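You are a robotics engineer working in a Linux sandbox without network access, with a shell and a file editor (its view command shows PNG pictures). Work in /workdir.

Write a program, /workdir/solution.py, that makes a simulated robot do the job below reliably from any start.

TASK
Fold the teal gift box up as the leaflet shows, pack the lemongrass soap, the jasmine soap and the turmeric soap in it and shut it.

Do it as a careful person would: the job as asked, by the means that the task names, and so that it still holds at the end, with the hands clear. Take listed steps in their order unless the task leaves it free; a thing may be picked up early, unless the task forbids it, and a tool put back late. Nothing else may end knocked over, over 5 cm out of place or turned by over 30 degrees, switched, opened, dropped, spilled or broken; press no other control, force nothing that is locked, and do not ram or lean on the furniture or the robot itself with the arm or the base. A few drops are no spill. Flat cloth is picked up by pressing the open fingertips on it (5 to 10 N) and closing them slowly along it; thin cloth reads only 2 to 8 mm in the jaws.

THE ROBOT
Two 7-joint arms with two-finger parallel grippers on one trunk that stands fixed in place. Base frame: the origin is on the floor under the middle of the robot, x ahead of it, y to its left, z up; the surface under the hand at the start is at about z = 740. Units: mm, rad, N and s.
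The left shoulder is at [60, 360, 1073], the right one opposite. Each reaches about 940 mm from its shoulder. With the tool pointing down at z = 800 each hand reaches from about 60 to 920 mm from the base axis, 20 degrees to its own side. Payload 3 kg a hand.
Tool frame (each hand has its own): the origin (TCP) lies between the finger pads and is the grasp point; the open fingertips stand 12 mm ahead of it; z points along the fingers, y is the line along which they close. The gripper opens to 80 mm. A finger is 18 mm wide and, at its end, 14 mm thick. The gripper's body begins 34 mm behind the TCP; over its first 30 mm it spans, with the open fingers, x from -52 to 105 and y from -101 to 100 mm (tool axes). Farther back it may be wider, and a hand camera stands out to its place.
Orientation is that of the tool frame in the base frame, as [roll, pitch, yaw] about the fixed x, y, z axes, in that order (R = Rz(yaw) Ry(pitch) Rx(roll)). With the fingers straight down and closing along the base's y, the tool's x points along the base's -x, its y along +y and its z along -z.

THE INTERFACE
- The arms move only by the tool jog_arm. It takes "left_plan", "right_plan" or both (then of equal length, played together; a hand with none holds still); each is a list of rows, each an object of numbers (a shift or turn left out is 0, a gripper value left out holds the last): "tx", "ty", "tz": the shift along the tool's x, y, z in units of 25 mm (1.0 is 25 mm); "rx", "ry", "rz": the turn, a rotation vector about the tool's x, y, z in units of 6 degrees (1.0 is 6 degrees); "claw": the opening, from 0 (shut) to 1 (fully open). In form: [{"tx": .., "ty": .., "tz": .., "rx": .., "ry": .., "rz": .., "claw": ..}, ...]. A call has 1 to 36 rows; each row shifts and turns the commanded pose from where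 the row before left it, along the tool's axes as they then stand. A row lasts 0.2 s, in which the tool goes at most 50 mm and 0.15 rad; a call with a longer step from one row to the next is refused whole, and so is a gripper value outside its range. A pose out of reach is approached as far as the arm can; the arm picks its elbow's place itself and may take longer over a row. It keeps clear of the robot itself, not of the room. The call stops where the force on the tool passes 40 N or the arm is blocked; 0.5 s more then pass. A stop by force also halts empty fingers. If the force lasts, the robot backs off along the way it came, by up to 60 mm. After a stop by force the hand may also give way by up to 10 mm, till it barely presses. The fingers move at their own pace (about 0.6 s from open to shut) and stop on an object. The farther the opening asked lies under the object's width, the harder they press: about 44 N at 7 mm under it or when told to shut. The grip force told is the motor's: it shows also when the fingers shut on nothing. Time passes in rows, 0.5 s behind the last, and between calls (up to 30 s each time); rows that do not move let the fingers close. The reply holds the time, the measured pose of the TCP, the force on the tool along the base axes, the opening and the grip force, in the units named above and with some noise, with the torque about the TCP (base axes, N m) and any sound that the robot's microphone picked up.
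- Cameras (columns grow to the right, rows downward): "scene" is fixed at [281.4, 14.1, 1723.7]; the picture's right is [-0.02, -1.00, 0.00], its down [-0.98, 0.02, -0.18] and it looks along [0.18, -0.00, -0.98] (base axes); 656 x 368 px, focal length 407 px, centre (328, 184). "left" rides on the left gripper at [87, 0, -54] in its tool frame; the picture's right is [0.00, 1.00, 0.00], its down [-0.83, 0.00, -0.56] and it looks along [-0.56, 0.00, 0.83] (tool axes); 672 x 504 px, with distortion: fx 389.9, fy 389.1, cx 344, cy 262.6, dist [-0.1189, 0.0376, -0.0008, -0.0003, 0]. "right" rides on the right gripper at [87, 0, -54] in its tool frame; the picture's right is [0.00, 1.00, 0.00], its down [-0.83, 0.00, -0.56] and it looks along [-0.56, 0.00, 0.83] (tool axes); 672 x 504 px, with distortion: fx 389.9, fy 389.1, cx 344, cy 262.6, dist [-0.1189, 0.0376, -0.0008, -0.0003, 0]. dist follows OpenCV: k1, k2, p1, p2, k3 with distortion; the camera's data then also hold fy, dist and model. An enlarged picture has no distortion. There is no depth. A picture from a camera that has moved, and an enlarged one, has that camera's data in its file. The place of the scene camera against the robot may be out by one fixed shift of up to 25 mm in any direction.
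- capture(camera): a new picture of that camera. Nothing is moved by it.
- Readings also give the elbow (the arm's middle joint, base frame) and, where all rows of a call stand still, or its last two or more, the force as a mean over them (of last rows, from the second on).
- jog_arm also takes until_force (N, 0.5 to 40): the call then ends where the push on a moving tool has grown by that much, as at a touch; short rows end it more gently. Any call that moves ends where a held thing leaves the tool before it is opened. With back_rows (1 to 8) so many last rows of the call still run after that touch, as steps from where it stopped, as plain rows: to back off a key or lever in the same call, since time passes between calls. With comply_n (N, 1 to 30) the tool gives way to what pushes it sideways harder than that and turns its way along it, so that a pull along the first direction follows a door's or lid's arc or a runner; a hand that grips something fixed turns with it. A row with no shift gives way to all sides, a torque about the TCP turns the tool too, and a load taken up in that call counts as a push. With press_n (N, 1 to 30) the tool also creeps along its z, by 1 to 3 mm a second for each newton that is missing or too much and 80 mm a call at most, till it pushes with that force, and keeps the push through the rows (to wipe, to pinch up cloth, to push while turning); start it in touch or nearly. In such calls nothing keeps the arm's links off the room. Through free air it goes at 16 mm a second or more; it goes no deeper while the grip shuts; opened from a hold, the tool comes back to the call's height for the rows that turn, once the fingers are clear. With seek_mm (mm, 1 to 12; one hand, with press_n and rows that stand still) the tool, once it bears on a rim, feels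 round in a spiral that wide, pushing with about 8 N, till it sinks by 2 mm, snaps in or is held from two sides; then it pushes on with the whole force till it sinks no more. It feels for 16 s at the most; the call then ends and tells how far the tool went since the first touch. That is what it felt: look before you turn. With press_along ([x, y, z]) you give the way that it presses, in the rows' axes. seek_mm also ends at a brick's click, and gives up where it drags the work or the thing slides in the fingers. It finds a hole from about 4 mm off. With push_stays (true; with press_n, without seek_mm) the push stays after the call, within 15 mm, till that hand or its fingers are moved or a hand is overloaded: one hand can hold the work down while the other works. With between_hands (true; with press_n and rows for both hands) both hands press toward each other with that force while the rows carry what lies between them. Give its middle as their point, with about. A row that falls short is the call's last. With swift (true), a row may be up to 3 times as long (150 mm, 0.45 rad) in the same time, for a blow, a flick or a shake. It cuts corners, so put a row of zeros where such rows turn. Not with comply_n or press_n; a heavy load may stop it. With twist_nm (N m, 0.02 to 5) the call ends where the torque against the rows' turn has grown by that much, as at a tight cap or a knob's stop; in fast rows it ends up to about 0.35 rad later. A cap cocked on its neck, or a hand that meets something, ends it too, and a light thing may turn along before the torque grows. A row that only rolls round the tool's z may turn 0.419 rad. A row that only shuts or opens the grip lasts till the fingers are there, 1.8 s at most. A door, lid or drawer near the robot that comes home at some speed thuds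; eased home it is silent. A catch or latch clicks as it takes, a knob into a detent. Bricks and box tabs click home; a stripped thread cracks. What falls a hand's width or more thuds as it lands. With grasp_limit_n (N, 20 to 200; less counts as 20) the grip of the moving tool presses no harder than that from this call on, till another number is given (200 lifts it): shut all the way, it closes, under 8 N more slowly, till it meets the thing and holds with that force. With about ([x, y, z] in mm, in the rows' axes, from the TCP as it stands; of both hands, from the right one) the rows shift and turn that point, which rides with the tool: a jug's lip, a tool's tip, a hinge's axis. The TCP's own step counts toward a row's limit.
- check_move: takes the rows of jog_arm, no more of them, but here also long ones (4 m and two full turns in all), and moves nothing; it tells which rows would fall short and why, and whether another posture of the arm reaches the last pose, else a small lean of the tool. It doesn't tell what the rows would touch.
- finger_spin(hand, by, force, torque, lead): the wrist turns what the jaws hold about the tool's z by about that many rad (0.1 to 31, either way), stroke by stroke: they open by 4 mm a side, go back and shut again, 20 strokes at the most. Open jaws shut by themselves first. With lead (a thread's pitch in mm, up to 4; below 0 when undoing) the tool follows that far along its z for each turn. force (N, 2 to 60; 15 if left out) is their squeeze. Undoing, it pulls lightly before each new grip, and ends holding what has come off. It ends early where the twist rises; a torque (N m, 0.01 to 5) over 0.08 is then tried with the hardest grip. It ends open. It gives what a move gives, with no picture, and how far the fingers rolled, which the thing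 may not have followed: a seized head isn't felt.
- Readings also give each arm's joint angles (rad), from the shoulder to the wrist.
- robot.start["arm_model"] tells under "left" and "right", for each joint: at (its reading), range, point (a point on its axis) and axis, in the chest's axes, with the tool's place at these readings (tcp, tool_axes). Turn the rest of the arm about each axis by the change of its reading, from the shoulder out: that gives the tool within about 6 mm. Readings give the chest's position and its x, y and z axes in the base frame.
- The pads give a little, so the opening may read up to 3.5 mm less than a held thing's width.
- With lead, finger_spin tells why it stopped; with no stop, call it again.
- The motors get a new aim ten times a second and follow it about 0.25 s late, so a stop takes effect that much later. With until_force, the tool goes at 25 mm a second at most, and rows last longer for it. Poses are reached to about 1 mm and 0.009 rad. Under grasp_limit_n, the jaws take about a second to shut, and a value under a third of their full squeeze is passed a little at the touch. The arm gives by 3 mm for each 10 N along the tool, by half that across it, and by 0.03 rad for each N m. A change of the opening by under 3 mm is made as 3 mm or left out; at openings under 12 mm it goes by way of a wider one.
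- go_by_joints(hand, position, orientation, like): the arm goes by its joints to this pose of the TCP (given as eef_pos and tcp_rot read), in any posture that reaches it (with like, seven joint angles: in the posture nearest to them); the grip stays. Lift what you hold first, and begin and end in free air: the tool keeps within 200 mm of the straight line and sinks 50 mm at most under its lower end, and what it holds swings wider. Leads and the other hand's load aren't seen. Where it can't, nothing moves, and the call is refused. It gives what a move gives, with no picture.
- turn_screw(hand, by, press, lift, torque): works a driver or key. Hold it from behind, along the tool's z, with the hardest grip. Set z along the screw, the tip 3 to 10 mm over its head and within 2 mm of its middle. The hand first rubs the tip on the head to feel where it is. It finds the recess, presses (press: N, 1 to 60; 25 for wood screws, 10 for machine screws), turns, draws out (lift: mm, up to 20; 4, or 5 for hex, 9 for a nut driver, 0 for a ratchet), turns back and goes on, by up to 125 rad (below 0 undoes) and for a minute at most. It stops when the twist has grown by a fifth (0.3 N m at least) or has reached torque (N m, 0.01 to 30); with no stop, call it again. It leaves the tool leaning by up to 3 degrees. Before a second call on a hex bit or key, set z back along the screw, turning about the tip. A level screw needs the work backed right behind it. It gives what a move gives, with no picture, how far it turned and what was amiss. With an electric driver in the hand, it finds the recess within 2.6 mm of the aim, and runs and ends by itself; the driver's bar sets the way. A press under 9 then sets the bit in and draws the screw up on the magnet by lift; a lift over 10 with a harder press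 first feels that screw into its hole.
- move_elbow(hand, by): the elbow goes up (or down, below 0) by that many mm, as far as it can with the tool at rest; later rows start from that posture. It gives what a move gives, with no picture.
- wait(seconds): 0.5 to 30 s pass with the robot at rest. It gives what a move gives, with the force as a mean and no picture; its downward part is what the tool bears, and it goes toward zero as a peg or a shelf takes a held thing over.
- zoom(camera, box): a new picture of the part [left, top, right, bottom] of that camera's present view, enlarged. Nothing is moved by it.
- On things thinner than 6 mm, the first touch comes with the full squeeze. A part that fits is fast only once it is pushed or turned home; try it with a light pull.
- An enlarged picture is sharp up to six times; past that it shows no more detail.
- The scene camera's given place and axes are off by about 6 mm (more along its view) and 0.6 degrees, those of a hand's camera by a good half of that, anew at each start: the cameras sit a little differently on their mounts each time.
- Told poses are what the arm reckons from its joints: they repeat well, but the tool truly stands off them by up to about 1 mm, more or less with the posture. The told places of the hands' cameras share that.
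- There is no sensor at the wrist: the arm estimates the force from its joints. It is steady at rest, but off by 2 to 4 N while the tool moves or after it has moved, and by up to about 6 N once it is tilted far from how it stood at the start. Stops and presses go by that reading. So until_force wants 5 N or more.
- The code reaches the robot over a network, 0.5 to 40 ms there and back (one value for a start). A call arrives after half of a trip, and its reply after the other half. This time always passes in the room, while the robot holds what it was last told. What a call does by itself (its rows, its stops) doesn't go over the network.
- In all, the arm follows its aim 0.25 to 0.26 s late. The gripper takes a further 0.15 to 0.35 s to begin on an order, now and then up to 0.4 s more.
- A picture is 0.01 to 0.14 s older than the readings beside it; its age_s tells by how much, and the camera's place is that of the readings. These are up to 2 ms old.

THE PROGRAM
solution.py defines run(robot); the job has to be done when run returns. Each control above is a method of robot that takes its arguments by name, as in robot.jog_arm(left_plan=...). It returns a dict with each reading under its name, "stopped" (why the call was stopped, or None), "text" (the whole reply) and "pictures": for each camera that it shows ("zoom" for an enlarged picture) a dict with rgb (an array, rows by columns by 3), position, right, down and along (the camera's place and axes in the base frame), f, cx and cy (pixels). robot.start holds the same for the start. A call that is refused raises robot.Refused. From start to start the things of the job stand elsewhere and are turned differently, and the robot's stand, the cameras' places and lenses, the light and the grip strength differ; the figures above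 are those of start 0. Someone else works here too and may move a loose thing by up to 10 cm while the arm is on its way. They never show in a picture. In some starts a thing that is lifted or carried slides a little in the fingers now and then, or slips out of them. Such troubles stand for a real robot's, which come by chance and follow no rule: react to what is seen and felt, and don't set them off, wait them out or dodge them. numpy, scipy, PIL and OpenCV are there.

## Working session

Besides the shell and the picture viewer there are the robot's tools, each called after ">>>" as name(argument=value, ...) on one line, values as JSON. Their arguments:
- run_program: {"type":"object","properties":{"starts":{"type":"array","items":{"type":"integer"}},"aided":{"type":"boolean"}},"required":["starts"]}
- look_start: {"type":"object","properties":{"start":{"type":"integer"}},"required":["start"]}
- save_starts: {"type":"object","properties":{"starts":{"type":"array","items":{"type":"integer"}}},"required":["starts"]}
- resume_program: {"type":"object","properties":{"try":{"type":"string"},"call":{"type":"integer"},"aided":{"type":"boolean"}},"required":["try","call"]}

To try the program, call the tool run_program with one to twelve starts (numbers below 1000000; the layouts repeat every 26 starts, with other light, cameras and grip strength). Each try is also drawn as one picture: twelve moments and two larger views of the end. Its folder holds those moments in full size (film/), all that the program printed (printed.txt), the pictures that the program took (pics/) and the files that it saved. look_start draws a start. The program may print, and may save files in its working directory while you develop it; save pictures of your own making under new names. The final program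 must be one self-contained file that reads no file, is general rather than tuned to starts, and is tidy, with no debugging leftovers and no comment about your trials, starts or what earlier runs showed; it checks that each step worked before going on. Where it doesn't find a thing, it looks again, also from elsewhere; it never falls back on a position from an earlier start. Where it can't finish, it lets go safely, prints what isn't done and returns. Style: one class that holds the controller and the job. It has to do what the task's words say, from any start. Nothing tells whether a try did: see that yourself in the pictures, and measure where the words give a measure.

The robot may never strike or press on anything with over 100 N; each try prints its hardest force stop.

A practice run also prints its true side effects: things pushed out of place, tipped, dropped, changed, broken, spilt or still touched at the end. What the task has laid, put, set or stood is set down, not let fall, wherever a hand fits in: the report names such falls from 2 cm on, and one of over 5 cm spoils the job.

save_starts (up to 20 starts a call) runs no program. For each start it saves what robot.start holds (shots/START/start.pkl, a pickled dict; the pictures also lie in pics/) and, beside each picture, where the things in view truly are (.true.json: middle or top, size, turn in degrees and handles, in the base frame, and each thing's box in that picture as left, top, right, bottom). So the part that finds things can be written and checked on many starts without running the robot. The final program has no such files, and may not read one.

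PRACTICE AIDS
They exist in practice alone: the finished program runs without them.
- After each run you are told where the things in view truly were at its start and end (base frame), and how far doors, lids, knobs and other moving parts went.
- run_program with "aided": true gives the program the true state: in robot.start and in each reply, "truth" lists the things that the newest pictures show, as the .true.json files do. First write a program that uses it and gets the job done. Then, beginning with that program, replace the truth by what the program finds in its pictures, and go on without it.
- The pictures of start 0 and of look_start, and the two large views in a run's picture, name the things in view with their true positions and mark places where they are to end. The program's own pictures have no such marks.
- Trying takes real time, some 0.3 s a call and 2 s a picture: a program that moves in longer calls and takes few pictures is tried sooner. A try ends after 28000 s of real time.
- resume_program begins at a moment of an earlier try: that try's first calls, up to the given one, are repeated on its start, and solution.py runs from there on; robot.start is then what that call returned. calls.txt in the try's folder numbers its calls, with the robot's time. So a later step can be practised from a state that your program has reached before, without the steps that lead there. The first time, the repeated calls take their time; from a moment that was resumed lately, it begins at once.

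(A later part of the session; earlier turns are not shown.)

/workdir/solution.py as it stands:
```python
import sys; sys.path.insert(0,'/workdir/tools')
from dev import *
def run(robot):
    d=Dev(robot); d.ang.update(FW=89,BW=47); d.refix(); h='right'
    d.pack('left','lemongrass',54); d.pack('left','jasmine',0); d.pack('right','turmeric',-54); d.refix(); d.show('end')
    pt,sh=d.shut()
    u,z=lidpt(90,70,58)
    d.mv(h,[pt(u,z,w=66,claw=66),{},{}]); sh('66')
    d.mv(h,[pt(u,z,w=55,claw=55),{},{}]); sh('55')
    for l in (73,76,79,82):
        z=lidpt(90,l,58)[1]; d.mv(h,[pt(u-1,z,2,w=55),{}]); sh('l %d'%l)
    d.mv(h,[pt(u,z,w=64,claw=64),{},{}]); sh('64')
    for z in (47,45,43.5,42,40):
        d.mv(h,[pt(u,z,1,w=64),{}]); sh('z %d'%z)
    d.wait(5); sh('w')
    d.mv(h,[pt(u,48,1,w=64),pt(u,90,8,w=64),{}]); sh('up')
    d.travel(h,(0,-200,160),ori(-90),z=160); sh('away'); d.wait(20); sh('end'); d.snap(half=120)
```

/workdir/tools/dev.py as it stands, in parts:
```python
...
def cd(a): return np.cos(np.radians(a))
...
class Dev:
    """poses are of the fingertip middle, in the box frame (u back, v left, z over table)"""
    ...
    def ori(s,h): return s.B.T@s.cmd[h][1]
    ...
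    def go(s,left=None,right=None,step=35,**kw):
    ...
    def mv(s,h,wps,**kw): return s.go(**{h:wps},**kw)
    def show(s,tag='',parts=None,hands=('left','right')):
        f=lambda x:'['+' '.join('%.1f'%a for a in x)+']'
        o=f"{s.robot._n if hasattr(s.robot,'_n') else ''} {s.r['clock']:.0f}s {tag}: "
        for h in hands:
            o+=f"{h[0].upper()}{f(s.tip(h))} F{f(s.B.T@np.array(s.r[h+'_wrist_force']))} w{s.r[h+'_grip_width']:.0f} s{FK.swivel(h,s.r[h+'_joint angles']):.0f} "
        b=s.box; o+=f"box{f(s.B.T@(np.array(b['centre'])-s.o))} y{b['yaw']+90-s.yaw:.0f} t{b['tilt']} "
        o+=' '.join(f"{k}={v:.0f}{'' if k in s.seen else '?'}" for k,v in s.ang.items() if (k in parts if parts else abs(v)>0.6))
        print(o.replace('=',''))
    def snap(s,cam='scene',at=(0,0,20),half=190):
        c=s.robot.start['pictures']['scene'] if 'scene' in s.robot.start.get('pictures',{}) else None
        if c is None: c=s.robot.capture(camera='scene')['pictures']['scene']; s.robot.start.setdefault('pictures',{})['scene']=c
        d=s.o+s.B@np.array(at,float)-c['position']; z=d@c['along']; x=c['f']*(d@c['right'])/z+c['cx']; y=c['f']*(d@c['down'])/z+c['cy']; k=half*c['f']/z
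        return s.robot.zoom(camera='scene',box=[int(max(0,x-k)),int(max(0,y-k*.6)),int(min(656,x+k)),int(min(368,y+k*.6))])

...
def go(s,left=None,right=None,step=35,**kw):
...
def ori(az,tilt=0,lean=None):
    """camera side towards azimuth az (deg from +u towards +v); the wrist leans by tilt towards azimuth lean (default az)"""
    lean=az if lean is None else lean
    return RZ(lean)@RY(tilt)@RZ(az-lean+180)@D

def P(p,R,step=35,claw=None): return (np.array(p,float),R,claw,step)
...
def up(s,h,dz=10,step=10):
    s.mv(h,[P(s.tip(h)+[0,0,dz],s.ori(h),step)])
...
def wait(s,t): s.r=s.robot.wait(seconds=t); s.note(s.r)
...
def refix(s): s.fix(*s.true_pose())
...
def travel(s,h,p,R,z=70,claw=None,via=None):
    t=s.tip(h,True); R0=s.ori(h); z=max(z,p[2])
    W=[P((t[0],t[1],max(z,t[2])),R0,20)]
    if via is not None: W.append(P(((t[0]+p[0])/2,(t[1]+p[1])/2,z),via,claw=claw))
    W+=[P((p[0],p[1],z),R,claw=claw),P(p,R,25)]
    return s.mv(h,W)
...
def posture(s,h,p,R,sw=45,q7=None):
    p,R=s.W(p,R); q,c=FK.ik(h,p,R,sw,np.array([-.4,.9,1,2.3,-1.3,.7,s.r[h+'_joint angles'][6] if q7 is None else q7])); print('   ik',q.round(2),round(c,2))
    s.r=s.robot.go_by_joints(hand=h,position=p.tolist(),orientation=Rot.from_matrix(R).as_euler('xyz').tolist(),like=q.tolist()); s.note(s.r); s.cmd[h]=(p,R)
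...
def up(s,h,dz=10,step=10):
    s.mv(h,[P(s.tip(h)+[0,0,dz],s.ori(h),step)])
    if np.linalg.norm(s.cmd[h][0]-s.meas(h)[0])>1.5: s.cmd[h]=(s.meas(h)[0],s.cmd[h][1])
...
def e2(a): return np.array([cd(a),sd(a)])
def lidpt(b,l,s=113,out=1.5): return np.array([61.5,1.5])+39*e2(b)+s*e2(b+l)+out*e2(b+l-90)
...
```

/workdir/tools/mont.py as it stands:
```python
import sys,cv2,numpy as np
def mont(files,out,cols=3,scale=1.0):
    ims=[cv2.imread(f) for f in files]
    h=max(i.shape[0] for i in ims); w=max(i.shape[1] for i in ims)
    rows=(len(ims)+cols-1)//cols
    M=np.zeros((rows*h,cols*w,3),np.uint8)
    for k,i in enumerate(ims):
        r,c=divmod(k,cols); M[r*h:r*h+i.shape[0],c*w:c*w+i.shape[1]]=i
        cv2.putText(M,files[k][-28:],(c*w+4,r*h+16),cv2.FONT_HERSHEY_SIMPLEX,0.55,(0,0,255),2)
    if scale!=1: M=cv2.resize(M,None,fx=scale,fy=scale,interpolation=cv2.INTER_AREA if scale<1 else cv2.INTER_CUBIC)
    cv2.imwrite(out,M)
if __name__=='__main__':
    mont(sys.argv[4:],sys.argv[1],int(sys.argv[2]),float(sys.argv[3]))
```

```bash
cd /workdir; cat >> tools/dev.py <<'EOF'
def shut(d,holder=True):
    h='right'; K=('BW','LID','FL','RW','LW','WT'); sh=lambda t:d.show(t,hands=(h,),parts=K)
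    R=ori(-90); V=-20
    pt=lambda u,z,st=8,w=80,claw=None:P((u-w/2,V,z),R,st,claw)   # rear finger's inner face at u
    def on(phi):
        b=np.interp(phi,(48,80,100),(48,77,90)); l=phi-b
        if phi<=90: c=lidpt(b,l); return pt(c[0]+1.5*cd(phi),c[1]-10)
        return pt(*lidpt(b,l,np.interp(phi,(90,120,160),(103,92,58))))
    d.travel(h,(100,-200,160),R,claw=80); d.posture(h,(100,-200,160),R,55)
    H=ori(180,30); d.travel('left',(-120,120,100),ori(120),claw=80); d.travel('left',(-85,48,20),H,z=80); d.mv('left',[P((-71,48,12),H,3)])
    w=on(40); d.travel(h,w[0],R,z=170,claw=80)
    for a,b in ((46,70),(75,100),(104,125)):
        d.mv(h,[on(p) for p in np.linspace(a,b,4)]); sh('phi %d'%b)
    d.mv('left',[P((-100,48,20),H),P((-130,200,40),H),P((-50,250,100),ori(90))])
    for a,b in ((128,140),(144,160)):
        d.mv(h,[on(p) for p in np.linspace(a,b,4)]); sh('phi %d'%b)
    return pt,sh
Dev.shut=shut
EOF
sed -i '/d.pack/d' solution.py; sed -n 169,174p runs/049_start12/calls.txt
```

```text
169 557.8 s jog_arm
170 560.6 s jog_arm
171 562.8 s jog_arm
172 564.8 s jog_arm
173 566.7 s go_by_joints
174 568.6 s jog_arm
```

>>> resume_program(try="049_start12", call=171, aided=true)

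```text
start 12: the program crashed; ended at 585 s after 8 calls; force stops 0; side effects: gift box lid is still touched; picture: runs/050_start12/film.png
truly, at the start (base frame, mm): teal gift box middle [514.0, -57.0, 741.0], turned -76.0 degrees; lemongrass soap middle [485.0, 247.0, 752.0], turned -11.0 degrees; teal gift box inside top [515.0, -57.0, 743.0], turned -76.0 degrees; jasmine soap middle [645.0, 323.0, 752.0], turned -120.0 degrees; turmeric soap middle [412.0, -336.0, 752.0], turned -154.0 degrees; teal gift box right side middle [541.0, -170.0, 741.0], turned to 0.0 degrees (shut 90.0, open 0.0); teal gift box right back ear middle [619.0, -151.0, 741.0], turned to 0.0 degrees (shut 90.0, open 0.0); teal gift box right front ear middle [461.0, -189.0, 741.0], turned to 0.0 degrees (shut 90.0, open 0.0); teal gift box back wall middle [593.0, -38.0, 741.0], turned to -0.0 degrees (shut 90.0, open 0.0); teal gift box front wall middle [435.0, -76.0, 741.0], turned to -0.0 degrees (shut 90.0, open 0.0); teal gift box right lid wing middle [694.0, -123.0, 741.0], turned to 0.0 degrees (shut 90.0, open 0.0); teal gift box wall top middle [412.0, -82.0, 741.0], turned to -0.0 degrees (shut 90.0, open 0.0); teal gift box lid middle [667.0, -20.0, 741.0], turned to -0.0 degrees (shut 90.0, open 0.0); teal gift box inner wall middle [391.0, -87.0, 741.0], turned to 0.0 degrees (shut 90.0, open 0.0); teal gift box left back ear middle [565.0, 74.0, 741.0], turned to 0.0 degrees (shut 90.0, open 0.0); teal gift box left lid wing middle [644.0, 83.0, 741.0], turned to 0.0 degrees (shut 90.0, open 0.0)
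truly, at the end (base frame, mm): teal gift box middle [404.0, -79.0, 741.0], turned -80.0 degrees; lemongrass soap middle [398.0, -26.0, 755.0], turned -80.0 degrees; teal gift box inside top [406.0, -79.0, 743.0], turned -80.0 degrees; jasmine soap middle [408.0, -78.0, 755.0], turned -80.0 degrees; turmeric soap middle [419.0, -131.0, 755.0], turned -80.0 degrees; teal gift box left front ear middle [333.0, -18.0, 762.0], turned to 89.5 degrees (shut 90.0, open 0.0); teal gift box lid flap middle [432.0, -74.0, 899.0], turned to 53.6 degrees (shut 90.0, open 0.0); teal gift box front wall middle [343.0, -91.0, 761.0], turned to 89.3 degrees (shut 90.0, open 0.0); teal gift box inner wall middle [350.0, -89.0, 763.0], turned to 99.1 degrees (shut 90.0, open 0.0); teal gift box wall top middle [346.0, -90.0, 781.0], turned to 79.6 degrees (shut 90.0, open 0.0); teal gift box lid middle [455.0, -70.0, 836.0], turned to 8.9 degrees (shut 90.0, open 0.0); teal gift box left side middle [387.0, 16.0, 761.0], turned to 88.3 degrees (shut 90.0, open 0.0); teal gift box right lid wing middle [457.0, -163.0, 837.0], turned to 90.3 degrees (shut 90.0, open 0.0); teal gift box right front ear middle [360.0, -162.0, 762.0], turned to 89.5 degrees (shut 90.0, open 0.0); teal gift box left lid wing middle [425.0, 17.0, 837.0], turned to 94.3 degrees (shut 90.0, open 0.0); teal gift box back wall middle [464.0, -68.0, 761.0], turned to 90.6 degrees (shut 90.0, open 0.0)
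truly, parts that move: teal gift box right side turns from 90 (shut) to 0 (open) degrees: 0 at the start, 0 to 88.3 on the way, 88.3 at the end; teal gift box right back ear turns from 90 (shut) to 0 (open) degrees: 0 at the start, 0 to 87.1 on the way, 87.1 at the end; teal gift box right front ear turns from 90 (shut) to 0 (open) degrees: 0 at the start, 0 to 89.5 on the way, 89.5 at the end; teal gift box back wall turns from 90 (shut) to 0 (open) degrees: -0 at the start, -0 to 90.6 on the way, 90.6 at the end; teal gift box front wall turns from 90 (shut) to 0 (open) degrees: -0 at the start, -0 to 89.3 on the way, 89.3 at the end; teal gift box right lid wing turns from 90 (shut) to 0 (open) degrees: 0 at the start, 0 to 90.3 on the way, 90.3 at the end; teal gift box wall top turns from 90 (shut) to 0 (open) degrees: -0 at the start, -0 to 79.6 on the way, 79.6 at the end; teal gift box lid turns from 90 (shut) to 0 (open) degrees: -0 at the start, -0 to 8.9 on the way, 8.9 at the end
   ik [-1.26  0.95  1.52  2.33 -1.12  1.13 -0.8 ] 0.0
8 582s phi 70: R[76.7 -20.1 133.4] F[-1.0 0.1 1.0] w80 s49 box[-0.4 0.3 1.0] y-1 t0 LW94 RW90 WT80 BW67 FL54 LID3
9 585s phi 100: R[6.1 -20.1 138.9] F[0.3 -0.9 1.3] w80 s47 box[-0.4 0.3 1.0] y-1 t0 LW94 RW90 WT80 BW91 FL54 LID9
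   CLEARANCE hands -1 body/l7b floor 13 cam
collision
```

```bash
cd /workdir; sed -i 's/((46,70),(75,100),(104,125))/((46,70),(75,100),(104,118))/; s/((128,140),(144,160))/((122,140),(144,160))/' tools/dev.py
```

```text
(no output)
```

>>> resume_program(try="049_start12", call=171, aided=true)

```text
start 12: the program crashed; ended at 602 s after 17 calls; force stops 1, the hardest at 41 N; side effects: gift box lid is still touched; gift box flap is still touched; picture: runs/051_start12/film.png
truly, at the start (base frame, mm): teal gift box middle [514.0, -57.0, 741.0], turned -76.0 degrees; lemongrass soap middle [485.0, 247.0, 752.0], turned -11.0 degrees; teal gift box inside top [515.0, -57.0, 743.0], turned -76.0 degrees; jasmine soap middle [645.0, 323.0, 752.0], turned -120.0 degrees; turmeric soap middle [412.0, -336.0, 752.0], turned -154.0 degrees; teal gift box right side middle [541.0, -170.0, 741.0], turned to 0.0 degrees (shut 90.0, open 0.0); teal gift box right back ear middle [619.0, -151.0, 741.0], turned to 0.0 degrees (shut 90.0, open 0.0); teal gift box right front ear middle [461.0, -189.0, 741.0], turned to 0.0 degrees (shut 90.0, open 0.0); teal gift box back wall middle [593.0, -38.0, 741.0], turned to -0.0 degrees (shut 90.0, open 0.0); teal gift box front wall middle [435.0, -76.0, 741.0], turned to -0.0 degrees (shut 90.0, open 0.0); teal gift box right lid wing middle [694.0, -123.0, 741.0], turned to 0.0 degrees (shut 90.0, open 0.0); teal gift box wall top middle [412.0, -82.0, 741.0], turned to -0.0 degrees (shut 90.0, open 0.0); teal gift box lid middle [667.0, -20.0, 741.0], turned to -0.0 degrees (shut 90.0, open 0.0); teal gift box inner wall middle [391.0, -87.0, 741.0], turned to 0.0 degrees (shut 90.0, open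 0.0); teal gift box left back ear middle [565.0, 74.0, 741.0], turned to 0.0 degrees (shut 90.0, open 0.0); teal gift box left lid wing middle [644.0, 83.0, 741.0], turned to 0.0 degrees (shut 90.0, open 0.0)
truly, at the end (base frame, mm): teal gift box middle [389.0, -81.0, 741.0], turned -83.0 degrees; lemongrass soap middle [388.0, -27.0, 755.0], turned -83.0 degrees; teal gift box inside top [391.0, -81.0, 743.0], turned -83.0 degrees; jasmine soap middle [395.0, -80.0, 755.0], turned -83.0 degrees; turmeric soap middle [402.0, -133.0, 755.0], turned -84.0 degrees; teal gift box lid middle [411.0, -78.0, 817.0], turned to 53.6 degrees (shut 90.0, open 0.0); teal gift box lid flap middle [360.0, -85.0, 841.0], turned to 99.2 degrees (shut 90.0, open 0.0); teal gift box wall top middle [331.0, -88.0, 781.0], turned to 79.6 degrees (shut 90.0, open 0.0); teal gift box right lid wing middle [411.0, -171.0, 808.0], turned to 90.3 degrees (shut 90.0, open 0.0); teal gift box inner wall middle [335.0, -88.0, 763.0], turned to 99.1 degrees (shut 90.0, open 0.0); teal gift box front wall middle [328.0, -89.0, 761.0], turned to 89.3 degrees (shut 90.0, open 0.0); teal gift box back wall middle [452.0, -73.0, 761.0], turned to 85.7 degrees (shut 90.0, open 0.0); teal gift box right side middle [401.0, -177.0, 761.0], turned to 88.2 degrees (shut 90.0, open 0.0); teal gift box right front ear middle [340.0, -161.0, 762.0], turned to 89.5 degrees (shut 90.0, open 0.0); teal gift box right back ear middle [457.0, -148.0, 761.0], turned to 89.1 degrees (shut 90.0, open 0.0); teal gift box left lid wing middle [388.0, 10.0, 808.0], turned to 94.3 degrees (shut 90.0, open 0.0)
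truly, parts that move: teal gift box right side turns from 90 (shut) to 0 (open) degrees: 0 at the start, 0 to 88.3 on the way, 88.2 at the end; teal gift box right back ear turns from 90 (shut) to 0 (open) degrees: 0 at the start, 0 to 90.1 on the way, 89.1 at the end; teal gift box right front ear turns from 90 (shut) to 0 (open) degrees: 0 at the start, 0 to 89.5 on the way, 89.5 at the end; teal gift box back wall turns from 90 (shut) to 0 (open) degrees: -0 at the start, -0 to 90.7 on the way, 85.7 at the end; teal gift box front wall turns from 90 (shut) to 0 (open) degrees: -0 at the start, -0 to 89.3 on the way, 89.3 at the end; teal gift box right lid wing turns from 90 (shut) to 0 (open) degrees: 0 at the start, 0 to 90.3 on the way, 90.3 at the end; teal gift box wall top turns from 90 (shut) to 0 (open) degrees: -0 at the start, -0 to 79.6 on the way, 79.6 at the end; teal gift box lid turns from 90 (shut) to 0 (open) degrees: -0 at the start, -0 to 65.3 on the way, 53.6 at the end
   ik [-1.26  0.95  1.52  2.33 -1.12  1.13 -0.8 ] 0.0
8 582s phi 70: R[77.0 -20.3 133.2] F[-0.4 0.9 0.6] w80 s49 box[-0.4 0.3 1.0] y-1 t0 LW94 RW90 WT80 BW67 FL54 LID3
9 585s phi 100: R[5.7 -20.3 138.2] F[-0.6 -0.5 1.4] w80 s48 box[-0.5 -0.7 1.0] y-1 t0 LW94 RW90 WT80 BW91 FL54 LID9
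10 587s phi 118: R[-20.5 -19.8 123.8] F[0.5 -1.3 1.7] w80 s47 box[-1.5 -0.5 1.0] y-1 t0 LW94 RW90 WT80 BW91? FL54 LID26
12 594s phi 140: R[-34.9 -20.3 89.7] F[-0.3 0.9 2.6] w80 s46 box[-11.7 -0.7 1.0] y-3 t0 LW94 RW90 WT80 BW91 FL54 LID42
13 596s phi 160: R[-32.5 -20.1 62.7] F[-2.8 -1.4 4.8] w80 s46 box[-11.7 -0.7 1.0] y-3 t0 LW94 RW90 WT80 BW88 FL42 LID65
14 597s 66: R[-24.1 -19.9 66.7] F[-1.4 -2.1 15.8] w71 s46 box[-11.5 0.3 1.0] y-4 t0 LW94 RW90 WT80 BW87 FL69 LID60
15 598s 55: R[-16.9 -20.1 69.7] F[0.8 -4.0 23.6] w62 s45 box[-11.5 0.3 1.0] y-4 t0 LW94 RW90 WT80 BW87 FL88 LID55
16 600s l 73: R[-18.1 -19.5 69.7] F[-0.4 -7.4 31.9] w60 s45 box[-11.5 0.3 1.0] y-4 t0 LW94 RW90 WT80 BW90 FL94 LID50
17 601s l 76: R[-18.0 -19.4 68.4] F[-1.6 -8.4 38.0] w60 s45 box[-11.5 0.3 1.0] y-4 t0 LW94 RW90 WT80 BW89 FL92 LID53
   STOP stopped in row 3 (right hand): the force on the tool passed its limit at 41 N (the readings are from after the stop); the commanded pose is now the measured one
18 602s stop: L[-50.6 251.7 100.4] F[-0.7 1.3 0.9] w80 s-25 R[-16.1 -19.4 70.7] F[0.7 -2.4 9.4] w55 s44 box[-15.5 1.0 1.0] y-4 t0 LS88? RS88 LW94 RW90 LBE90? RBE89 RFE90 WT80 IW99 FW89 BW86 FL99 LID54
stop
```

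```bash
cd /workdir; cat >> tools/dev.py <<'EOF'
def shut(d,f0=54):
    h='right'; K=('BW','LID','FL','RW','LW','WT'); sh=lambda t:d.show(t,parts=K)
    R=ori(-90); V=-20; pt=lambda u,z,st=8:P((u+13.5,V,z),R,st)
    def on(phi):
        b=np.interp(phi,(48,80,100),(48,77,90)); l=phi-b
        if phi<=90: c=lidpt(b,l); return pt(c[0]+1.5*cd(phi),c[1]-16)
        return pt(*lidpt(b,l,97))
    d.travel(h,(100,-200,160),R,claw=0); d.posture(h,(100,-200,160),R,55)
    H=ori(180,30); d.travel('left',(-120,120,100),ori(120),claw=60); d.travel('left',(-85,20,20),H,z=80); d.mv('left',[P((-71,20,12),H,3)])
    w=on(40); d.travel(h,w[0],R,z=170,claw=0)
    d.mv(h,[on(p) for p in np.arange(46,131,6)]); sh('phi 130')
    d.mv('left',[P((-100,20,20),H),P((-130,150,40),H)])
    d.mv(h,[on(p) for p in np.arange(135,156,5)]+[{}]); sh('phi 155')
    # let go, turn the hand, press again further back
    R2=ori(0,20); q=lambda l,s=65,st=4:P((lidpt(90,l,s)[0]+8,V,lidpt(90,l,s)[1]-2),R2,st)
    d.wait(3); d.mv(h,[on(p) for p in np.arange(150,119,-10)]+[P((60,V,160),R),P((60,V,160),R2)]); sh('free'); d.refix()
    d.mv(h,[q(l,s) for l,s in ((15,100),(30,90),(40,80),(50,70),(60,65),(66,65))]+[{}]); sh('66'); d.refix()
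    T=ori(180,30); Hh=lidpt(90,66,113,0)
    def tk(f,r=17,st=3):
        c=Hh+r*e2(156+f)+1.5*e2(66+f); return P((c[0]-7.6,0,c[1]+4.4),T,st)
    d.travel('left',tk(30)[0]+[-20,0,0],T,z=100,claw=0); sh('near')
    for a,b in ((40,75),(80,112)):
        d.mv('left',[tk(f) for f in np.linspace(a,b,5)]+[{}]); sh('tuck %d'%b)
    for l in (70,74,78,81):
        Hh=lidpt(90,l,113,0); z=max(Hh[1]-16,46); d.go(left=[P((-50.5-7.6,0,z+4.4),T,3),{}],right=[q(l),{}]); sh('l %d'%l)
    d.mv('left',[P((-100,0,70),T,10),P((-130,150,110),ori(110))]); sh('gone')
    for l in (84,87,90,92):
        d.mv(h,[q(l,st=1),{}]); sh('l %d'%l)
    d.wait(6); sh('w')
    d.mv(h,[q(80,st=2),{}]); sh('up'); d.up(h,40); sh('up'); d.travel(h,(0,-200,160),R,z=160); d.wait(20); sh('end'); d.snap(half=120)
Dev.shut=shut
EOF
cat > solution.py <<'EOF'
import sys; sys.path.insert(0,'/workdir/tools')
from dev import *
def run(robot):
    d=Dev(robot); d.ang.update(FW=89,BW=47); d.refix(); d.shut()
EOF
```

```text
(no output)
```

>>> resume_program(try="049_start12", call=171, aided=true)

```text
start 12: the program ran to its end; ended at 661 s after 31 calls; force stops 0; side effects: none; picture: runs/052_start12/film.png
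truly, at the start (base frame, mm): teal gift box middle [514.0, -57.0, 741.0], turned -76.0 degrees; lemongrass soap middle [485.0, 247.0, 752.0], turned -11.0 degrees; teal gift box inside top [515.0, -57.0, 743.0], turned -76.0 degrees; jasmine soap middle [645.0, 323.0, 752.0], turned -120.0 degrees; turmeric soap middle [412.0, -336.0, 752.0], turned -154.0 degrees; teal gift box right side middle [541.0, -170.0, 741.0], turned to 0.0 degrees (shut 90.0, open 0.0); teal gift box right back ear middle [619.0, -151.0, 741.0], turned to 0.0 degrees (shut 90.0, open 0.0); teal gift box right front ear middle [461.0, -189.0, 741.0], turned to 0.0 degrees (shut 90.0, open 0.0); teal gift box back wall middle [593.0, -38.0, 741.0], turned to -0.0 degrees (shut 90.0, open 0.0); teal gift box front wall middle [435.0, -76.0, 741.0], turned to -0.0 degrees (shut 90.0, open 0.0); teal gift box right lid wing middle [694.0, -123.0, 741.0], turned to 0.0 degrees (shut 90.0, open 0.0); teal gift box wall top middle [412.0, -82.0, 741.0], turned to -0.0 degrees (shut 90.0, open 0.0); teal gift box lid middle [667.0, -20.0, 741.0], turned to -0.0 degrees (shut 90.0, open 0.0); teal gift box inner wall middle [391.0, -87.0, 741.0], turned to 0.0 degrees (shut 90.0, open 0.0); teal gift box left back ear middle [565.0, 74.0, 741.0], turned to 0.0 degrees (shut 90.0, open 0.0); teal gift box left lid wing middle [644.0, 83.0, 741.0], turned to 0.0 degrees (shut 90.0, open 0.0)
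truly, at the end (base frame, mm): teal gift box middle [401.0, -81.0, 741.0], turned -82.0 degrees; lemongrass soap middle [397.0, -27.0, 755.0], turned -82.0 degrees; teal gift box inside top [403.0, -81.0, 743.0], turned -82.0 degrees; jasmine soap middle [405.0, -80.0, 755.0], turned -82.0 degrees; turmeric soap middle [414.0, -134.0, 755.0], turned -82.0 degrees; teal gift box right lid wing middle [510.0, -158.0, 817.0], turned to 90.3 degrees (shut 90.0, open 0.0); teal gift box left side middle [387.0, 15.0, 761.0], turned to 88.2 degrees (shut 90.0, open 0.0); teal gift box right side middle [415.0, -177.0, 761.0], turned to 88.2 degrees (shut 90.0, open 0.0); teal gift box wall top middle [343.0, -89.0, 781.0], turned to 79.6 degrees (shut 90.0, open 0.0); teal gift box front wall middle [340.0, -90.0, 761.0], turned to 89.3 degrees (shut 90.0, open 0.0); teal gift box inner wall middle [347.0, -89.0, 763.0], turned to 99.1 degrees (shut 90.0, open 0.0); teal gift box right back ear middle [471.0, -147.0, 761.0], turned to 85.4 degrees (shut 90.0, open 0.0); teal gift box left back ear middle [449.0, 2.0, 761.0], turned to 85.8 degrees (shut 90.0, open 0.0); teal gift box lid flap middle [512.0, -65.0, 878.0], turned to 51.9 degrees (shut 90.0, open 0.0); teal gift box left lid wing middle [484.0, 23.0, 817.0], turned to 94.3 degrees (shut 90.0, open 0.0); teal gift box lid middle [510.0, -65.0, 811.0], turned to 56.0 degrees (shut 90.0, open 0.0)
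truly, parts that move: teal gift box right side turns from 90 (shut) to 0 (open) degrees: 0 at the start, 0 to 88.3 on the way, 88.2 at the end; teal gift box right back ear turns from 90 (shut) to 0 (open) degrees: 0 at the start, 0 to 90.1 on the way, 85.4 at the end; teal gift box right front ear turns from 90 (shut) to 0 (open) degrees: 0 at the start, 0 to 89.5 on the way, 89.5 at the end; teal gift box back wall turns from 90 (shut) to 0 (open) degrees: -0 at the start, -0 to 90.7 on the way, 23.2 at the end; teal gift box front wall turns from 90 (shut) to 0 (open) degrees: -0 at the start, -0 to 89.3 on the way, 89.3 at the end; teal gift box right lid wing turns from 90 (shut) to 0 (open) degrees: 0 at the start, 0 to 90.3 on the way, 90.3 at the end; teal gift box wall top turns from 90 (shut) to 0 (open) degrees: -0 at the start, -0 to 79.6 on the way, 79.6 at the end; teal gift box lid turns from 90 (shut) to 0 (open) degrees: -0 at the start, -0 to 97.2 on the way, 56 at the end
W90 WT80 BW29 FL54 LID62
14 607s near: L[-87.3 0.7 91.6] F[0.8 0.3 1.4] w0 s-26 R[11.0 -19.8 67.5] F[0.2 -0.1 1.9] w0 s70 box[0.3 0.4 1.0] y-0 t0 LW94? RW90 WT80 BW30 FL55 LID62
15 610s tuck 75: L[-62.1 0.4 79.3] F[-0.8 0.1 2.0] w0 s-26 R[11.0 -19.8 67.5] F[0.2 0.2 2.1] w0 s70 box[0.2 -0.6 1.0] y-0 t0 LW94? RW90 WT80 BW30 FL55 LID62
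16 612s tuck 112: L[-52.4 0.3 75.1] F[-0.4 0.2 0.9] w0 s-27 R[11.0 -19.8 67.5] F[0.2 0.1 2.2] w0 s70 box[0.2 -0.6 1.0] y-0 t0 LW94? RW90 WT80 BW30 FL55 LID62
17 613s l 70: L[-59.1 0.4 69.0] F[0.2 0.4 1.3] w0 s-27 R[10.5 -20.0 64.0] F[0.7 1.1 3.8] w0 s69 box[0.2 -0.6 1.0] y-0 t0 LW94? RW90 WT80 BW25 FL55 LID68
18 614s l 74: L[-58.6 0.5 61.2] F[-0.2 -0.3 1.2] w0 s-27 R[8.5 -19.9 59.5] F[-0.3 0.9 5.8] w0 s70 box[0.2 -0.6 1.0] y-0 t0 LW94? RW90 WT80 BW18 FL53 LID76
19 616s l 78: L[-59.1 0.3 53.6] F[-0.3 -0.2 1.7] w0 s-28 R[6.9 -19.9 55.0] F[0.1 0.5 5.1] w0 s69 box[0.3 0.4 1.0] y-0 t0 LW94? RW90 WT80 BW12 FL52 LID84
20 617s l 81: L[-59.1 0.5 51.5] F[0.7 0.4 1.4] w0 s-28 R[6.6 -19.7 51.5] F[0.0 0.8 6.1] w0 s70 box[0.3 0.4 1.0] y-0 t0 LW94? RW90 WT80 BW7 FL51 LID90
21 620s gone: L[-130.6 151.0 110.4] F[-0.6 0.3 1.1] w0 s4 R[6.5 -19.8 51.2] F[-0.7 1.3 5.2] w0 s70 box[0.3 0.4 1.0] y-0 t0 LW94? RW90 WT80 BW6 FL52 LID90
22 622s l 84: L[-130.5 151.0 110.5] F[-0.3 0.1 1.3] w0 s4 R[5.8 -20.2 48.8] F[-1.8 0.3 4.3] w0 s70 box[0.3 0.4 1.0] y-0 t0 LW94? RW90 WT80 BW3 FL52 LID94
23 624s l 87: L[-130.6 150.9 110.5] F[-0.5 0.3 1.4] w0 s4 R[6.2 -19.6 46.1] F[-1.4 -0.3 7.5] w0 s70 box[0.3 0.4 1.0] y-0 t0 LW94? RW90 WT80 BW0 FL52 LID97
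24 625s l 90: L[-130.6 150.9 110.5] F[-0.4 0.3 1.3] w0 s4 R[7.3 -19.7 44.5] F[-1.9 -1.9 12.0] w0 s70 box[0.3 0.4 1.0] y-0 t0 LW94? RW90 WT80 BW-0 FL53 LID97
25 626s l 92: L[-130.7 150.9 110.5] F[-0.4 0.2 1.2] w0 s4 R[7.0 -19.3 43.2] F[-1.7 -3.0 15.4] w0 s70 box[0.3 0.4 1.0] y-0 t0 LW94? RW90 WT80 BW-0 FL53 LID97
26 633s w: L[-130.7 150.9 110.5] F[-0.5 0.3 1.3] w0 s4 R[7.0 -19.4 43.2] F[-1.7 -3.0 15.5] w0 s70 box[0.3 0.4 1.0] y-0 t0 LW94? RW90 WT80 BW-0 FL53 LID97
27 635s up: L[-130.5 151.0 110.5] F[-0.5 0.3 1.3] w0 s4 R[7.0 -19.8 51.9] F[-0.6 0.4 3.3] w0 s70 box[-0.6 0.5 1.0] y-1 t0 LW94? RW90 WT80 BW7 FL52 LID89
28 637s up: L[-130.5 150.9 110.5] F[-0.3 0.5 1.9] w0 s4 R[7.7 -19.9 92.1] F[-2.0 -0.4 0.5] w0 s70 box[-0.6 0.5 1.0] y-1 t0 LW94? RW90 WT80 BW23 FL52 LID61
30 661s end: L[-130.5 150.9 110.5] F[-0.2 0.5 2.0] w0 s4 R[1.6 -200.3 160.1] F[0.3 1.6 0.2] w0 s56 box[-0.6 0.5 1.0] y-1 t0 LW94 RW90 WT80 BW23? FL52 LID61?
```

```bash
cd /workdir; head -8 runs/052_start12/printed.txt | cut -c1-220; python3 tools/mont.py v/m.png 3 0.66 runs/052_start12/film/0[1-6]*.png
```

```text
   ik [-1.26  0.95  1.52  2.33 -1.12  1.13 -0.8 ] 0.0
8 584s phi 130: L[-71.8 20.3 12.7] F[-1.8 0.4 -0.1] w60 s-28 R[14.1 -20.0 115.9] F[1.4 1.3 0.2] w0 s48 box[-0.5 -0.7 2.0] y-1 t0 LW94 RW90 WT80 BW91 FL54 LID38
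10 588s phi 155: L[-129.8 151.1 40.8] F[-0.9 0.1 0.6] w60 s-32 R[-12.2 -20.0 83.3] F[-0.2 0.3 0.5] w0 s47 box[-3.7 -1.1 1.0] y-2 t0 LW94 RW90 WT80 BW91 FL54 LID63
12 597s free: L[-129.6 151.1 40.8] F[-0.6 1.3 1.5] w60 s-32 R[60.6 -19.9 160.2] F[0.1 0.6 1.0] w0 s70 box[-3.7 -1.1 1.0] y-2 t0 LW94 RW90 WT80 BW53 FL59 LID37
13 604s 66: L[-129.8 149.2 40.8] F[-0.8 0.8 1.7] w60 s-32 R[11.3 -19.7 67.4] F[0.4 0.2 2.5] w0 s70 box[0.9 -0.1 1.0] y-0 t0 LW94? RW90 WT80 BW29 FL54 LID62
14 607s near: L[-87.3 0.7 91.6] F[0.8 0.3 1.4] w0 s-26 R[11.0 -19.8 67.5] F[0.2 -0.1 1.9] w0 s70 box[0.3 0.4 1.0] y-0 t0 LW94? RW90 WT80 BW30 FL55 LID62
15 610s tuck 75: L[-62.1 0.4 79.3] F[-0.8 0.1 2.0] w0 s-26 R[11.0 -19.8 67.5] F[0.2 0.2 2.1] w0 s70 box[0.2 -0.6 1.0] y-0 t0 LW94? RW90 WT80 BW30 FL55 LID62
16 612s tuck 112: L[-52.4 0.3 75.1] F[-0.4 0.2 0.9] w0 s-27 R[11.0 -19.8 67.5] F[0.2 0.1 2.2] w0 s70 box[0.2 -0.6 1.0] y-0 t0 LW94? RW90 WT80 BW30 FL55 LID62
```

View /workdir/v/m.png

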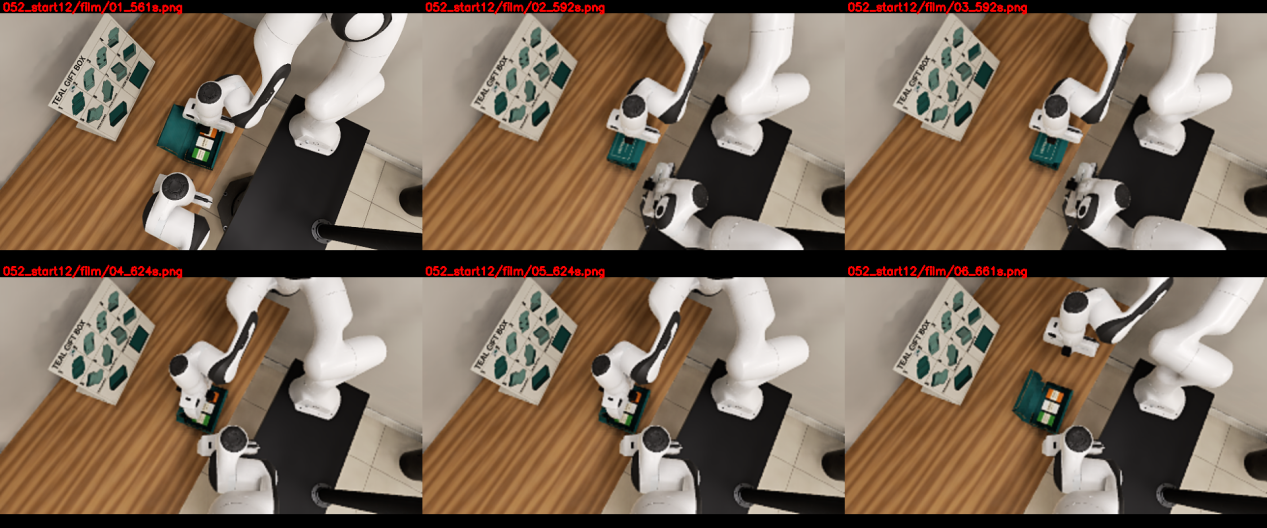

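```bash
cd /workdir; cat >> tools/dev.py <<'EOF'
def shut(d,f0=54):
    h='right'; K=('BW','LID','FL','RW','LW','WT'); sh=lambda t:d.show(t,parts=K)
    R=ori(0,15); V=-25; pt=lambda u,z,st=8:P((u+8.5,V,z-2.3),R,st)
    def on(phi,st=8):
        b=np.interp(phi,(48,80,100),(48,77,90)); l=phi-b; s=np.interp(phi,(60,100,150),(97,85,70))
        if phi<=75: c=lidpt(b,l); return pt(c[0]+1.5*cd(phi)-4.3,c[1]-16,st)
        return pt(*lidpt(b,l,s),st)
    d.travel(h,(100,-200,170),ori(-45),claw=0); d.posture(h,(120,-150,170),R,55)
    H=ori(180,30); d.travel('left',(-120,120,100),ori(120),claw=70); d.travel('left',(-85,0,20),H,z=80); d.mv('left',[P((-71,0,12),H,3)])
    w=on(40); d.travel(h,w[0],R,z=170,claw=0)
    d.mv(h,[on(p) for p in np.arange(46,101,6)]); sh('phi 100')
    d.mv(h,[on(p) for p in np.arange(105,146,5)]); sh('phi 145')
    d.mv('left',[P((-100,0,20),H,claw=0),P((-110,20,70),H)])
    d.mv(h,[on(150),on(156),{}]); sh('phi 156'); d.refix()
    T=ori(180,30); Hh=lidpt(90,66,113,0)
    def tk(f,r=17,st=3):
        c=Hh+r*e2(156+f)+1.5*e2(66+f); return P((c[0]-7.6,20,c[1]+4.4),T,st)
    d.mv('left',[P(tk(35)[0]+[-40,0,0],T),tk(35,st=10)]); sh('near')
    for a,b in ((45,75),(80,112)):
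        d.mv('left',[tk(f) for f in np.linspace(a,b,5)]+[{}]); sh('tuck %d'%b)
    for l in (70,74,78,81):
        Hh=lidpt(90,l,113,0); z=max(Hh[1]-16,51); d.go(left=[P((-50.5-7.6,20,z+4.4),T,3),{}],right=[on(90+l,3),{}]); sh('l %d'%l)
    d.mv('left',[P((-100,20,70),T,10),P((-130,150,110),ori(110))]); sh('gone')
    for l in (84,87,90,92):
        d.mv(h,[on(90+l,1),{}]); sh('l %d'%l)
    d.wait(6); sh('w')
    d.mv(h,[on(170,2),{}]); sh('up'); d.up(h,40); sh('up'); d.travel(h,(0,-200,160),R,z=160); d.wait(20); sh('end'); d.snap(half=120)
Dev.shut=shut
EOF
```

```text
(no output)
```

>>> resume_program(try="049_start12", call=171, aided=true)

```text
start 12: the program ran to its end; ended at 641 s after 29 calls; force stops 0; side effects: none; picture: runs/053_start12/film.png
truly, at the start (base frame, mm): teal gift box middle [514.0, -57.0, 741.0], turned -76.0 degrees; lemongrass soap middle [485.0, 247.0, 752.0], turned -11.0 degrees; teal gift box inside top [515.0, -57.0, 743.0], turned -76.0 degrees; jasmine soap middle [645.0, 323.0, 752.0], turned -120.0 degrees; turmeric soap middle [412.0, -336.0, 752.0], turned -154.0 degrees; teal gift box right side middle [541.0, -170.0, 741.0], turned to 0.0 degrees (shut 90.0, open 0.0); teal gift box right back ear middle [619.0, -151.0, 741.0], turned to 0.0 degrees (shut 90.0, open 0.0); teal gift box right front ear middle [461.0, -189.0, 741.0], turned to 0.0 degrees (shut 90.0, open 0.0); teal gift box back wall middle [593.0, -38.0, 741.0], turned to -0.0 degrees (shut 90.0, open 0.0); teal gift box front wall middle [435.0, -76.0, 741.0], turned to -0.0 degrees (shut 90.0, open 0.0); teal gift box right lid wing middle [694.0, -123.0, 741.0], turned to 0.0 degrees (shut 90.0, open 0.0); teal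 gift box wall top middle [412.0, -82.0, 741.0], turned to -0.0 degrees (shut 90.0, open 0.0); teal gift box lid middle [667.0, -20.0, 741.0], turned to -0.0 degrees (shut 90.0, open 0.0); teal gift box inner wall middle [391.0, -87.0, 741.0], turned to 0.0 degrees (shut 90.0, open 0.0); teal gift box left back ear middle [565.0, 74.0, 741.0], turned to 0.0 degrees (shut 90.0, open 0.0); teal gift box left lid wing middle [644.0, 83.0, 741.0], turned to 0.0 degrees (shut 90.0, open 0.0)
truly, at the end (base frame, mm): teal gift box middle [405.0, -80.0, 741.0], turned -81.0 degrees; lemongrass soap middle [399.0, -27.0, 755.0], turned -81.0 degrees; teal gift box inside top [406.0, -80.0, 743.0], turned -81.0 degrees; jasmine soap middle [408.0, -79.0, 755.0], turned -80.0 degrees; turmeric soap middle [418.0, -133.0, 755.0], turned -81.0 degrees; teal gift box right lid wing middle [474.0, -162.0, 825.0], turned to 90.3 degrees (shut 90.0, open 0.0); teal gift box left side middle [389.0, 15.0, 761.0], turned to 88.6 degrees (shut 90.0, open 0.0); teal gift box right side middle [420.0, -176.0, 761.0], turned to 88.6 degrees (shut 90.0, open 0.0); teal gift box wall top middle [347.0, -90.0, 781.0], turned to 79.7 degrees (shut 90.0, open 0.0); teal gift box front wall middle [344.0, -90.0, 761.0], turned to 89.3 degrees (shut 90.0, open 0.0); teal gift box inner wall middle [351.0, -89.0, 763.0], turned to 99.1 degrees (shut 90.0, open 0.0); teal gift box left lid wing middle [445.0, 18.0, 825.0], turned to 94.2 degrees (shut 90.0, open 0.0); teal gift box right back ear middle [476.0, -144.0, 761.0], turned to 85.5 degrees (shut 90.0, open 0.0); teal gift box lid flap middle [449.0, -73.0, 893.0], turned to 19.6 degrees (shut 90.0, open 0.0); teal gift box lid middle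 [473.0, -69.0, 827.0], turned to 53.8 degrees (shut 90.0, open 0.0); teal gift box left back ear middle [451.0, 3.0, 761.0], turned to 85.9 degrees (shut 90.0, open 0.0)
truly, parts that move: teal gift box right side turns from 90 (shut) to 0 (open) degrees: 0 at the start, 0 to 88.6 on the way, 88.6 at the end; teal gift box right back ear turns from 90 (shut) to 0 (open) degrees: 0 at the start, 0 to 90.1 on the way, 85.5 at the end; teal gift box right front ear turns from 90 (shut) to 0 (open) degrees: 0 at the start, 0 to 89.5 on the way, 89.5 at the end; teal gift box back wall turns from 90 (shut) to 0 (open) degrees: -0 at the start, -0 to 90.7 on the way, 78.5 at the end; teal gift box front wall turns from 90 (shut) to 0 (open) degrees: -0 at the start, -0 to 89.4 on the way, 89.3 at the end; teal gift box right lid wing turns from 90 (shut) to 0 (open) degrees: 0 at the start, 0 to 90.3 on the way, 90.3 at the end; teal gift box wall top turns from 90 (shut) to 0 (open) degrees: -0 at the start, -0 to 79.7 on the way, 79.7 at the end; teal gift box lid turns from 90 (shut) to 0 (open) degrees: -0 at the start, -0 to 90.5 on the way, 53.8 at the end
3 LID64
12 589s near: L[-67.0 20.4 90.1] F[-0.2 -1.3 0.5] w0 s-25 R[8.7 -24.5 68.9] F[-0.3 0.2 3.5] w0 s53 box[-0.3 0.3 1.0] y0 t0 LW94 RW90 WT80 BW91 FL53 LID64
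13 590s tuck 75: L[-61.9 20.3 79.5] F[-0.5 -0.4 1.2] w0 s-26 R[8.7 -24.5 68.9] F[0.2 0.4 3.0] w0 s53 box[-0.3 0.3 1.0] y0 t0 LW94 RW90 WT80 BW91 FL54 LID64
14 592s tuck 112: L[-53.0 20.4 75.8] F[-4.8 0.8 1.6] w0 s-26 R[9.4 -24.3 69.2] F[2.8 1.4 2.9] w0 s53 box[1.7 -0.1 1.0] y-1 t0 LW94 RW90 WT80 BW84 FL67 LID72
15 594s l 70: L[-58.2 20.8 69.3] F[1.1 -0.2 1.2] w0 s-26 R[4.9 -25.0 64.3] F[0.4 0.4 1.4] w0 s53 box[1.7 -0.1 1.0] y-1 t0 LW94 RW90 WT80 BW88 FL55 LID73
16 595s l 74: L[-58.7 20.9 61.5] F[0.0 0.6 2.2] w0 s-27 R[3.2 -25.1 59.3] F[0.7 -0.2 -0.1] w0 s52 box[1.7 -0.1 1.0] y-1 t0 LW94 RW90 WT80 BW87 FL54 LID78
17 596s l 78: L[-58.2 20.4 56.3] F[0.5 -0.2 0.1] w0 s-27 R[2.4 -25.5 55.1] F[-0.7 0.0 2.5] w0 s52 box[1.5 -1.0 1.0] y-1 t0 LW94 RW90 WT80 BW87 FL54 LID81
18 597s l 81: L[-58.3 20.4 56.4] F[0.4 -0.2 0.2] w0 s-27 R[1.3 -25.2 52.0] F[0.2 -0.2 3.5] w0 s52 box[2.5 -1.2 1.0] y-1 t0 LW94 RW90 WT80 BW88 FL52 LID84
19 601s gone: L[-130.3 151.2 110.6] F[-0.4 -0.0 1.7] w0 s4 R[1.4 -25.3 51.7] F[-0.7 -1.0 2.4] w0 s52 box[2.5 -1.2 1.0] y-1 t0 LW94 RW90 WT80 BW88 FL50 LID84
20 602s l 84: L[-130.2 151.0 110.5] F[-0.3 -0.2 1.7] w0 s4 R[1.0 -25.2 49.7] F[-0.2 -1.5 5.2] w0 s52 box[2.5 -1.2 1.0] y-1 t0 LW94 RW90 WT80 BW88 FL41 LID86
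21 604s l 87: L[-130.3 151.1 110.5] F[-0.4 -0.2 1.8] w0 s4 R[0.7 -24.9 48.3] F[-1.1 -1.6 11.3] w0 s52 box[2.5 -1.2 1.0] y-1 t0 LW94 RW90 WT80 BW88 FL30 LID88
22 606s l 90: L[-130.4 151.1 110.5] F[-0.3 -0.2 1.9] w0 s4 R[0.6 -25.1 46.4] F[-1.3 -2.8 18.2] w0 s52 box[2.5 -1.2 1.0] y-1 t0 LW94 RW90 WT80 BW88 FL14 LID89
23 607s l 92: L[-130.4 151.1 110.5] F[-0.4 -0.3 1.8] w0 s4 R[0.6 -25.1 46.1] F[-2.6 -3.9 24.1] w0 s52 box[2.5 -1.2 1.0] y-1 t0 LW94 RW90 WT80 BW88 FL11 LID90
24 614s w: L[-130.4 151.1 110.5] F[-0.3 -0.1 1.8] w0 s4 R[1.0 -24.7 45.5] F[-1.7 -3.4 23.2] w0 s52 box[2.7 -0.2 1.0] y-1 t0 LW94 RW90 WT80 BW88 FL-0 LID90
25 616s up: L[-130.2 151.0 110.4] F[-0.5 -0.1 1.9] w0 s4 R[1.4 -24.8 52.6] F[-0.1 1.2 1.6] w0 s52 box[2.7 -0.2 1.0] y-1 t0 LW94 RW90 WT80 BW88 FL18 LID83
26 617s up: L[-130.1 151.0 110.4] F[-0.4 -0.3 1.7] w0 s4 R[1.0 -25.1 93.9] F[-0.2 0.0 0.6] w0 s52 box[2.7 -0.2 1.0] y-1 t0 LW94 RW90 WT80 BW78 FL18 LID67
28 641s end: L[-130.2 151.0 110.4] F[-0.6 -1.1 1.2] w0 s4 R[-0.3 -200.6 160.8] F[-0.6 1.3 1.0] w0 s55 box[2.7 -0.2 1.0] y-1 t0 LW94 RW90 WT80 BW78? FL20 LID54
```

```bash
cd /workdir; sed -i 's/P((c\[0\]-7.6,20,c\[1\]+4.4),T,st)/P((c[0]-7.6,20,c[1]-4.4),T,st)/; s/P((-50.5-7.6,20,z+4.4),T,3)/P((-49-7.6,20,z-4.4),T,3)/; s/def tk(f,r=17,st=3)/def tk(f,r=20,st=3)/; s/z=max(Hh\[1\]-16,51)/z=max(Hh[1]-20,51)/' tools/dev.py; tail -14 tools/dev.py | head -9
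```

```text
    T=ori(180,30); Hh=lidpt(90,66,113,0)
    def tk(f,r=20,st=3):
        c=Hh+r*e2(156+f)+1.5*e2(66+f); return P((c[0]-7.6,20,c[1]-4.4),T,st)
    d.mv('left',[P(tk(35)[0]+[-40,0,0],T),tk(35,st=10)]); sh('near')
    for a,b in ((45,75),(80,112)):
        d.mv('left',[tk(f) for f in np.linspace(a,b,5)]+[{}]); sh('tuck %d'%b)
    for l in (70,74,78,81):
        Hh=lidpt(90,l,113,0); z=max(Hh[1]-20,51); d.go(left=[P((-49-7.6,20,z-4.4),T,3),{}],right=[on(90+l,3),{}]); sh('l %d'%l)
    d.mv('left',[P((-100,20,70),T,10),P((-130,150,110),ori(110))]); sh('gone')
```

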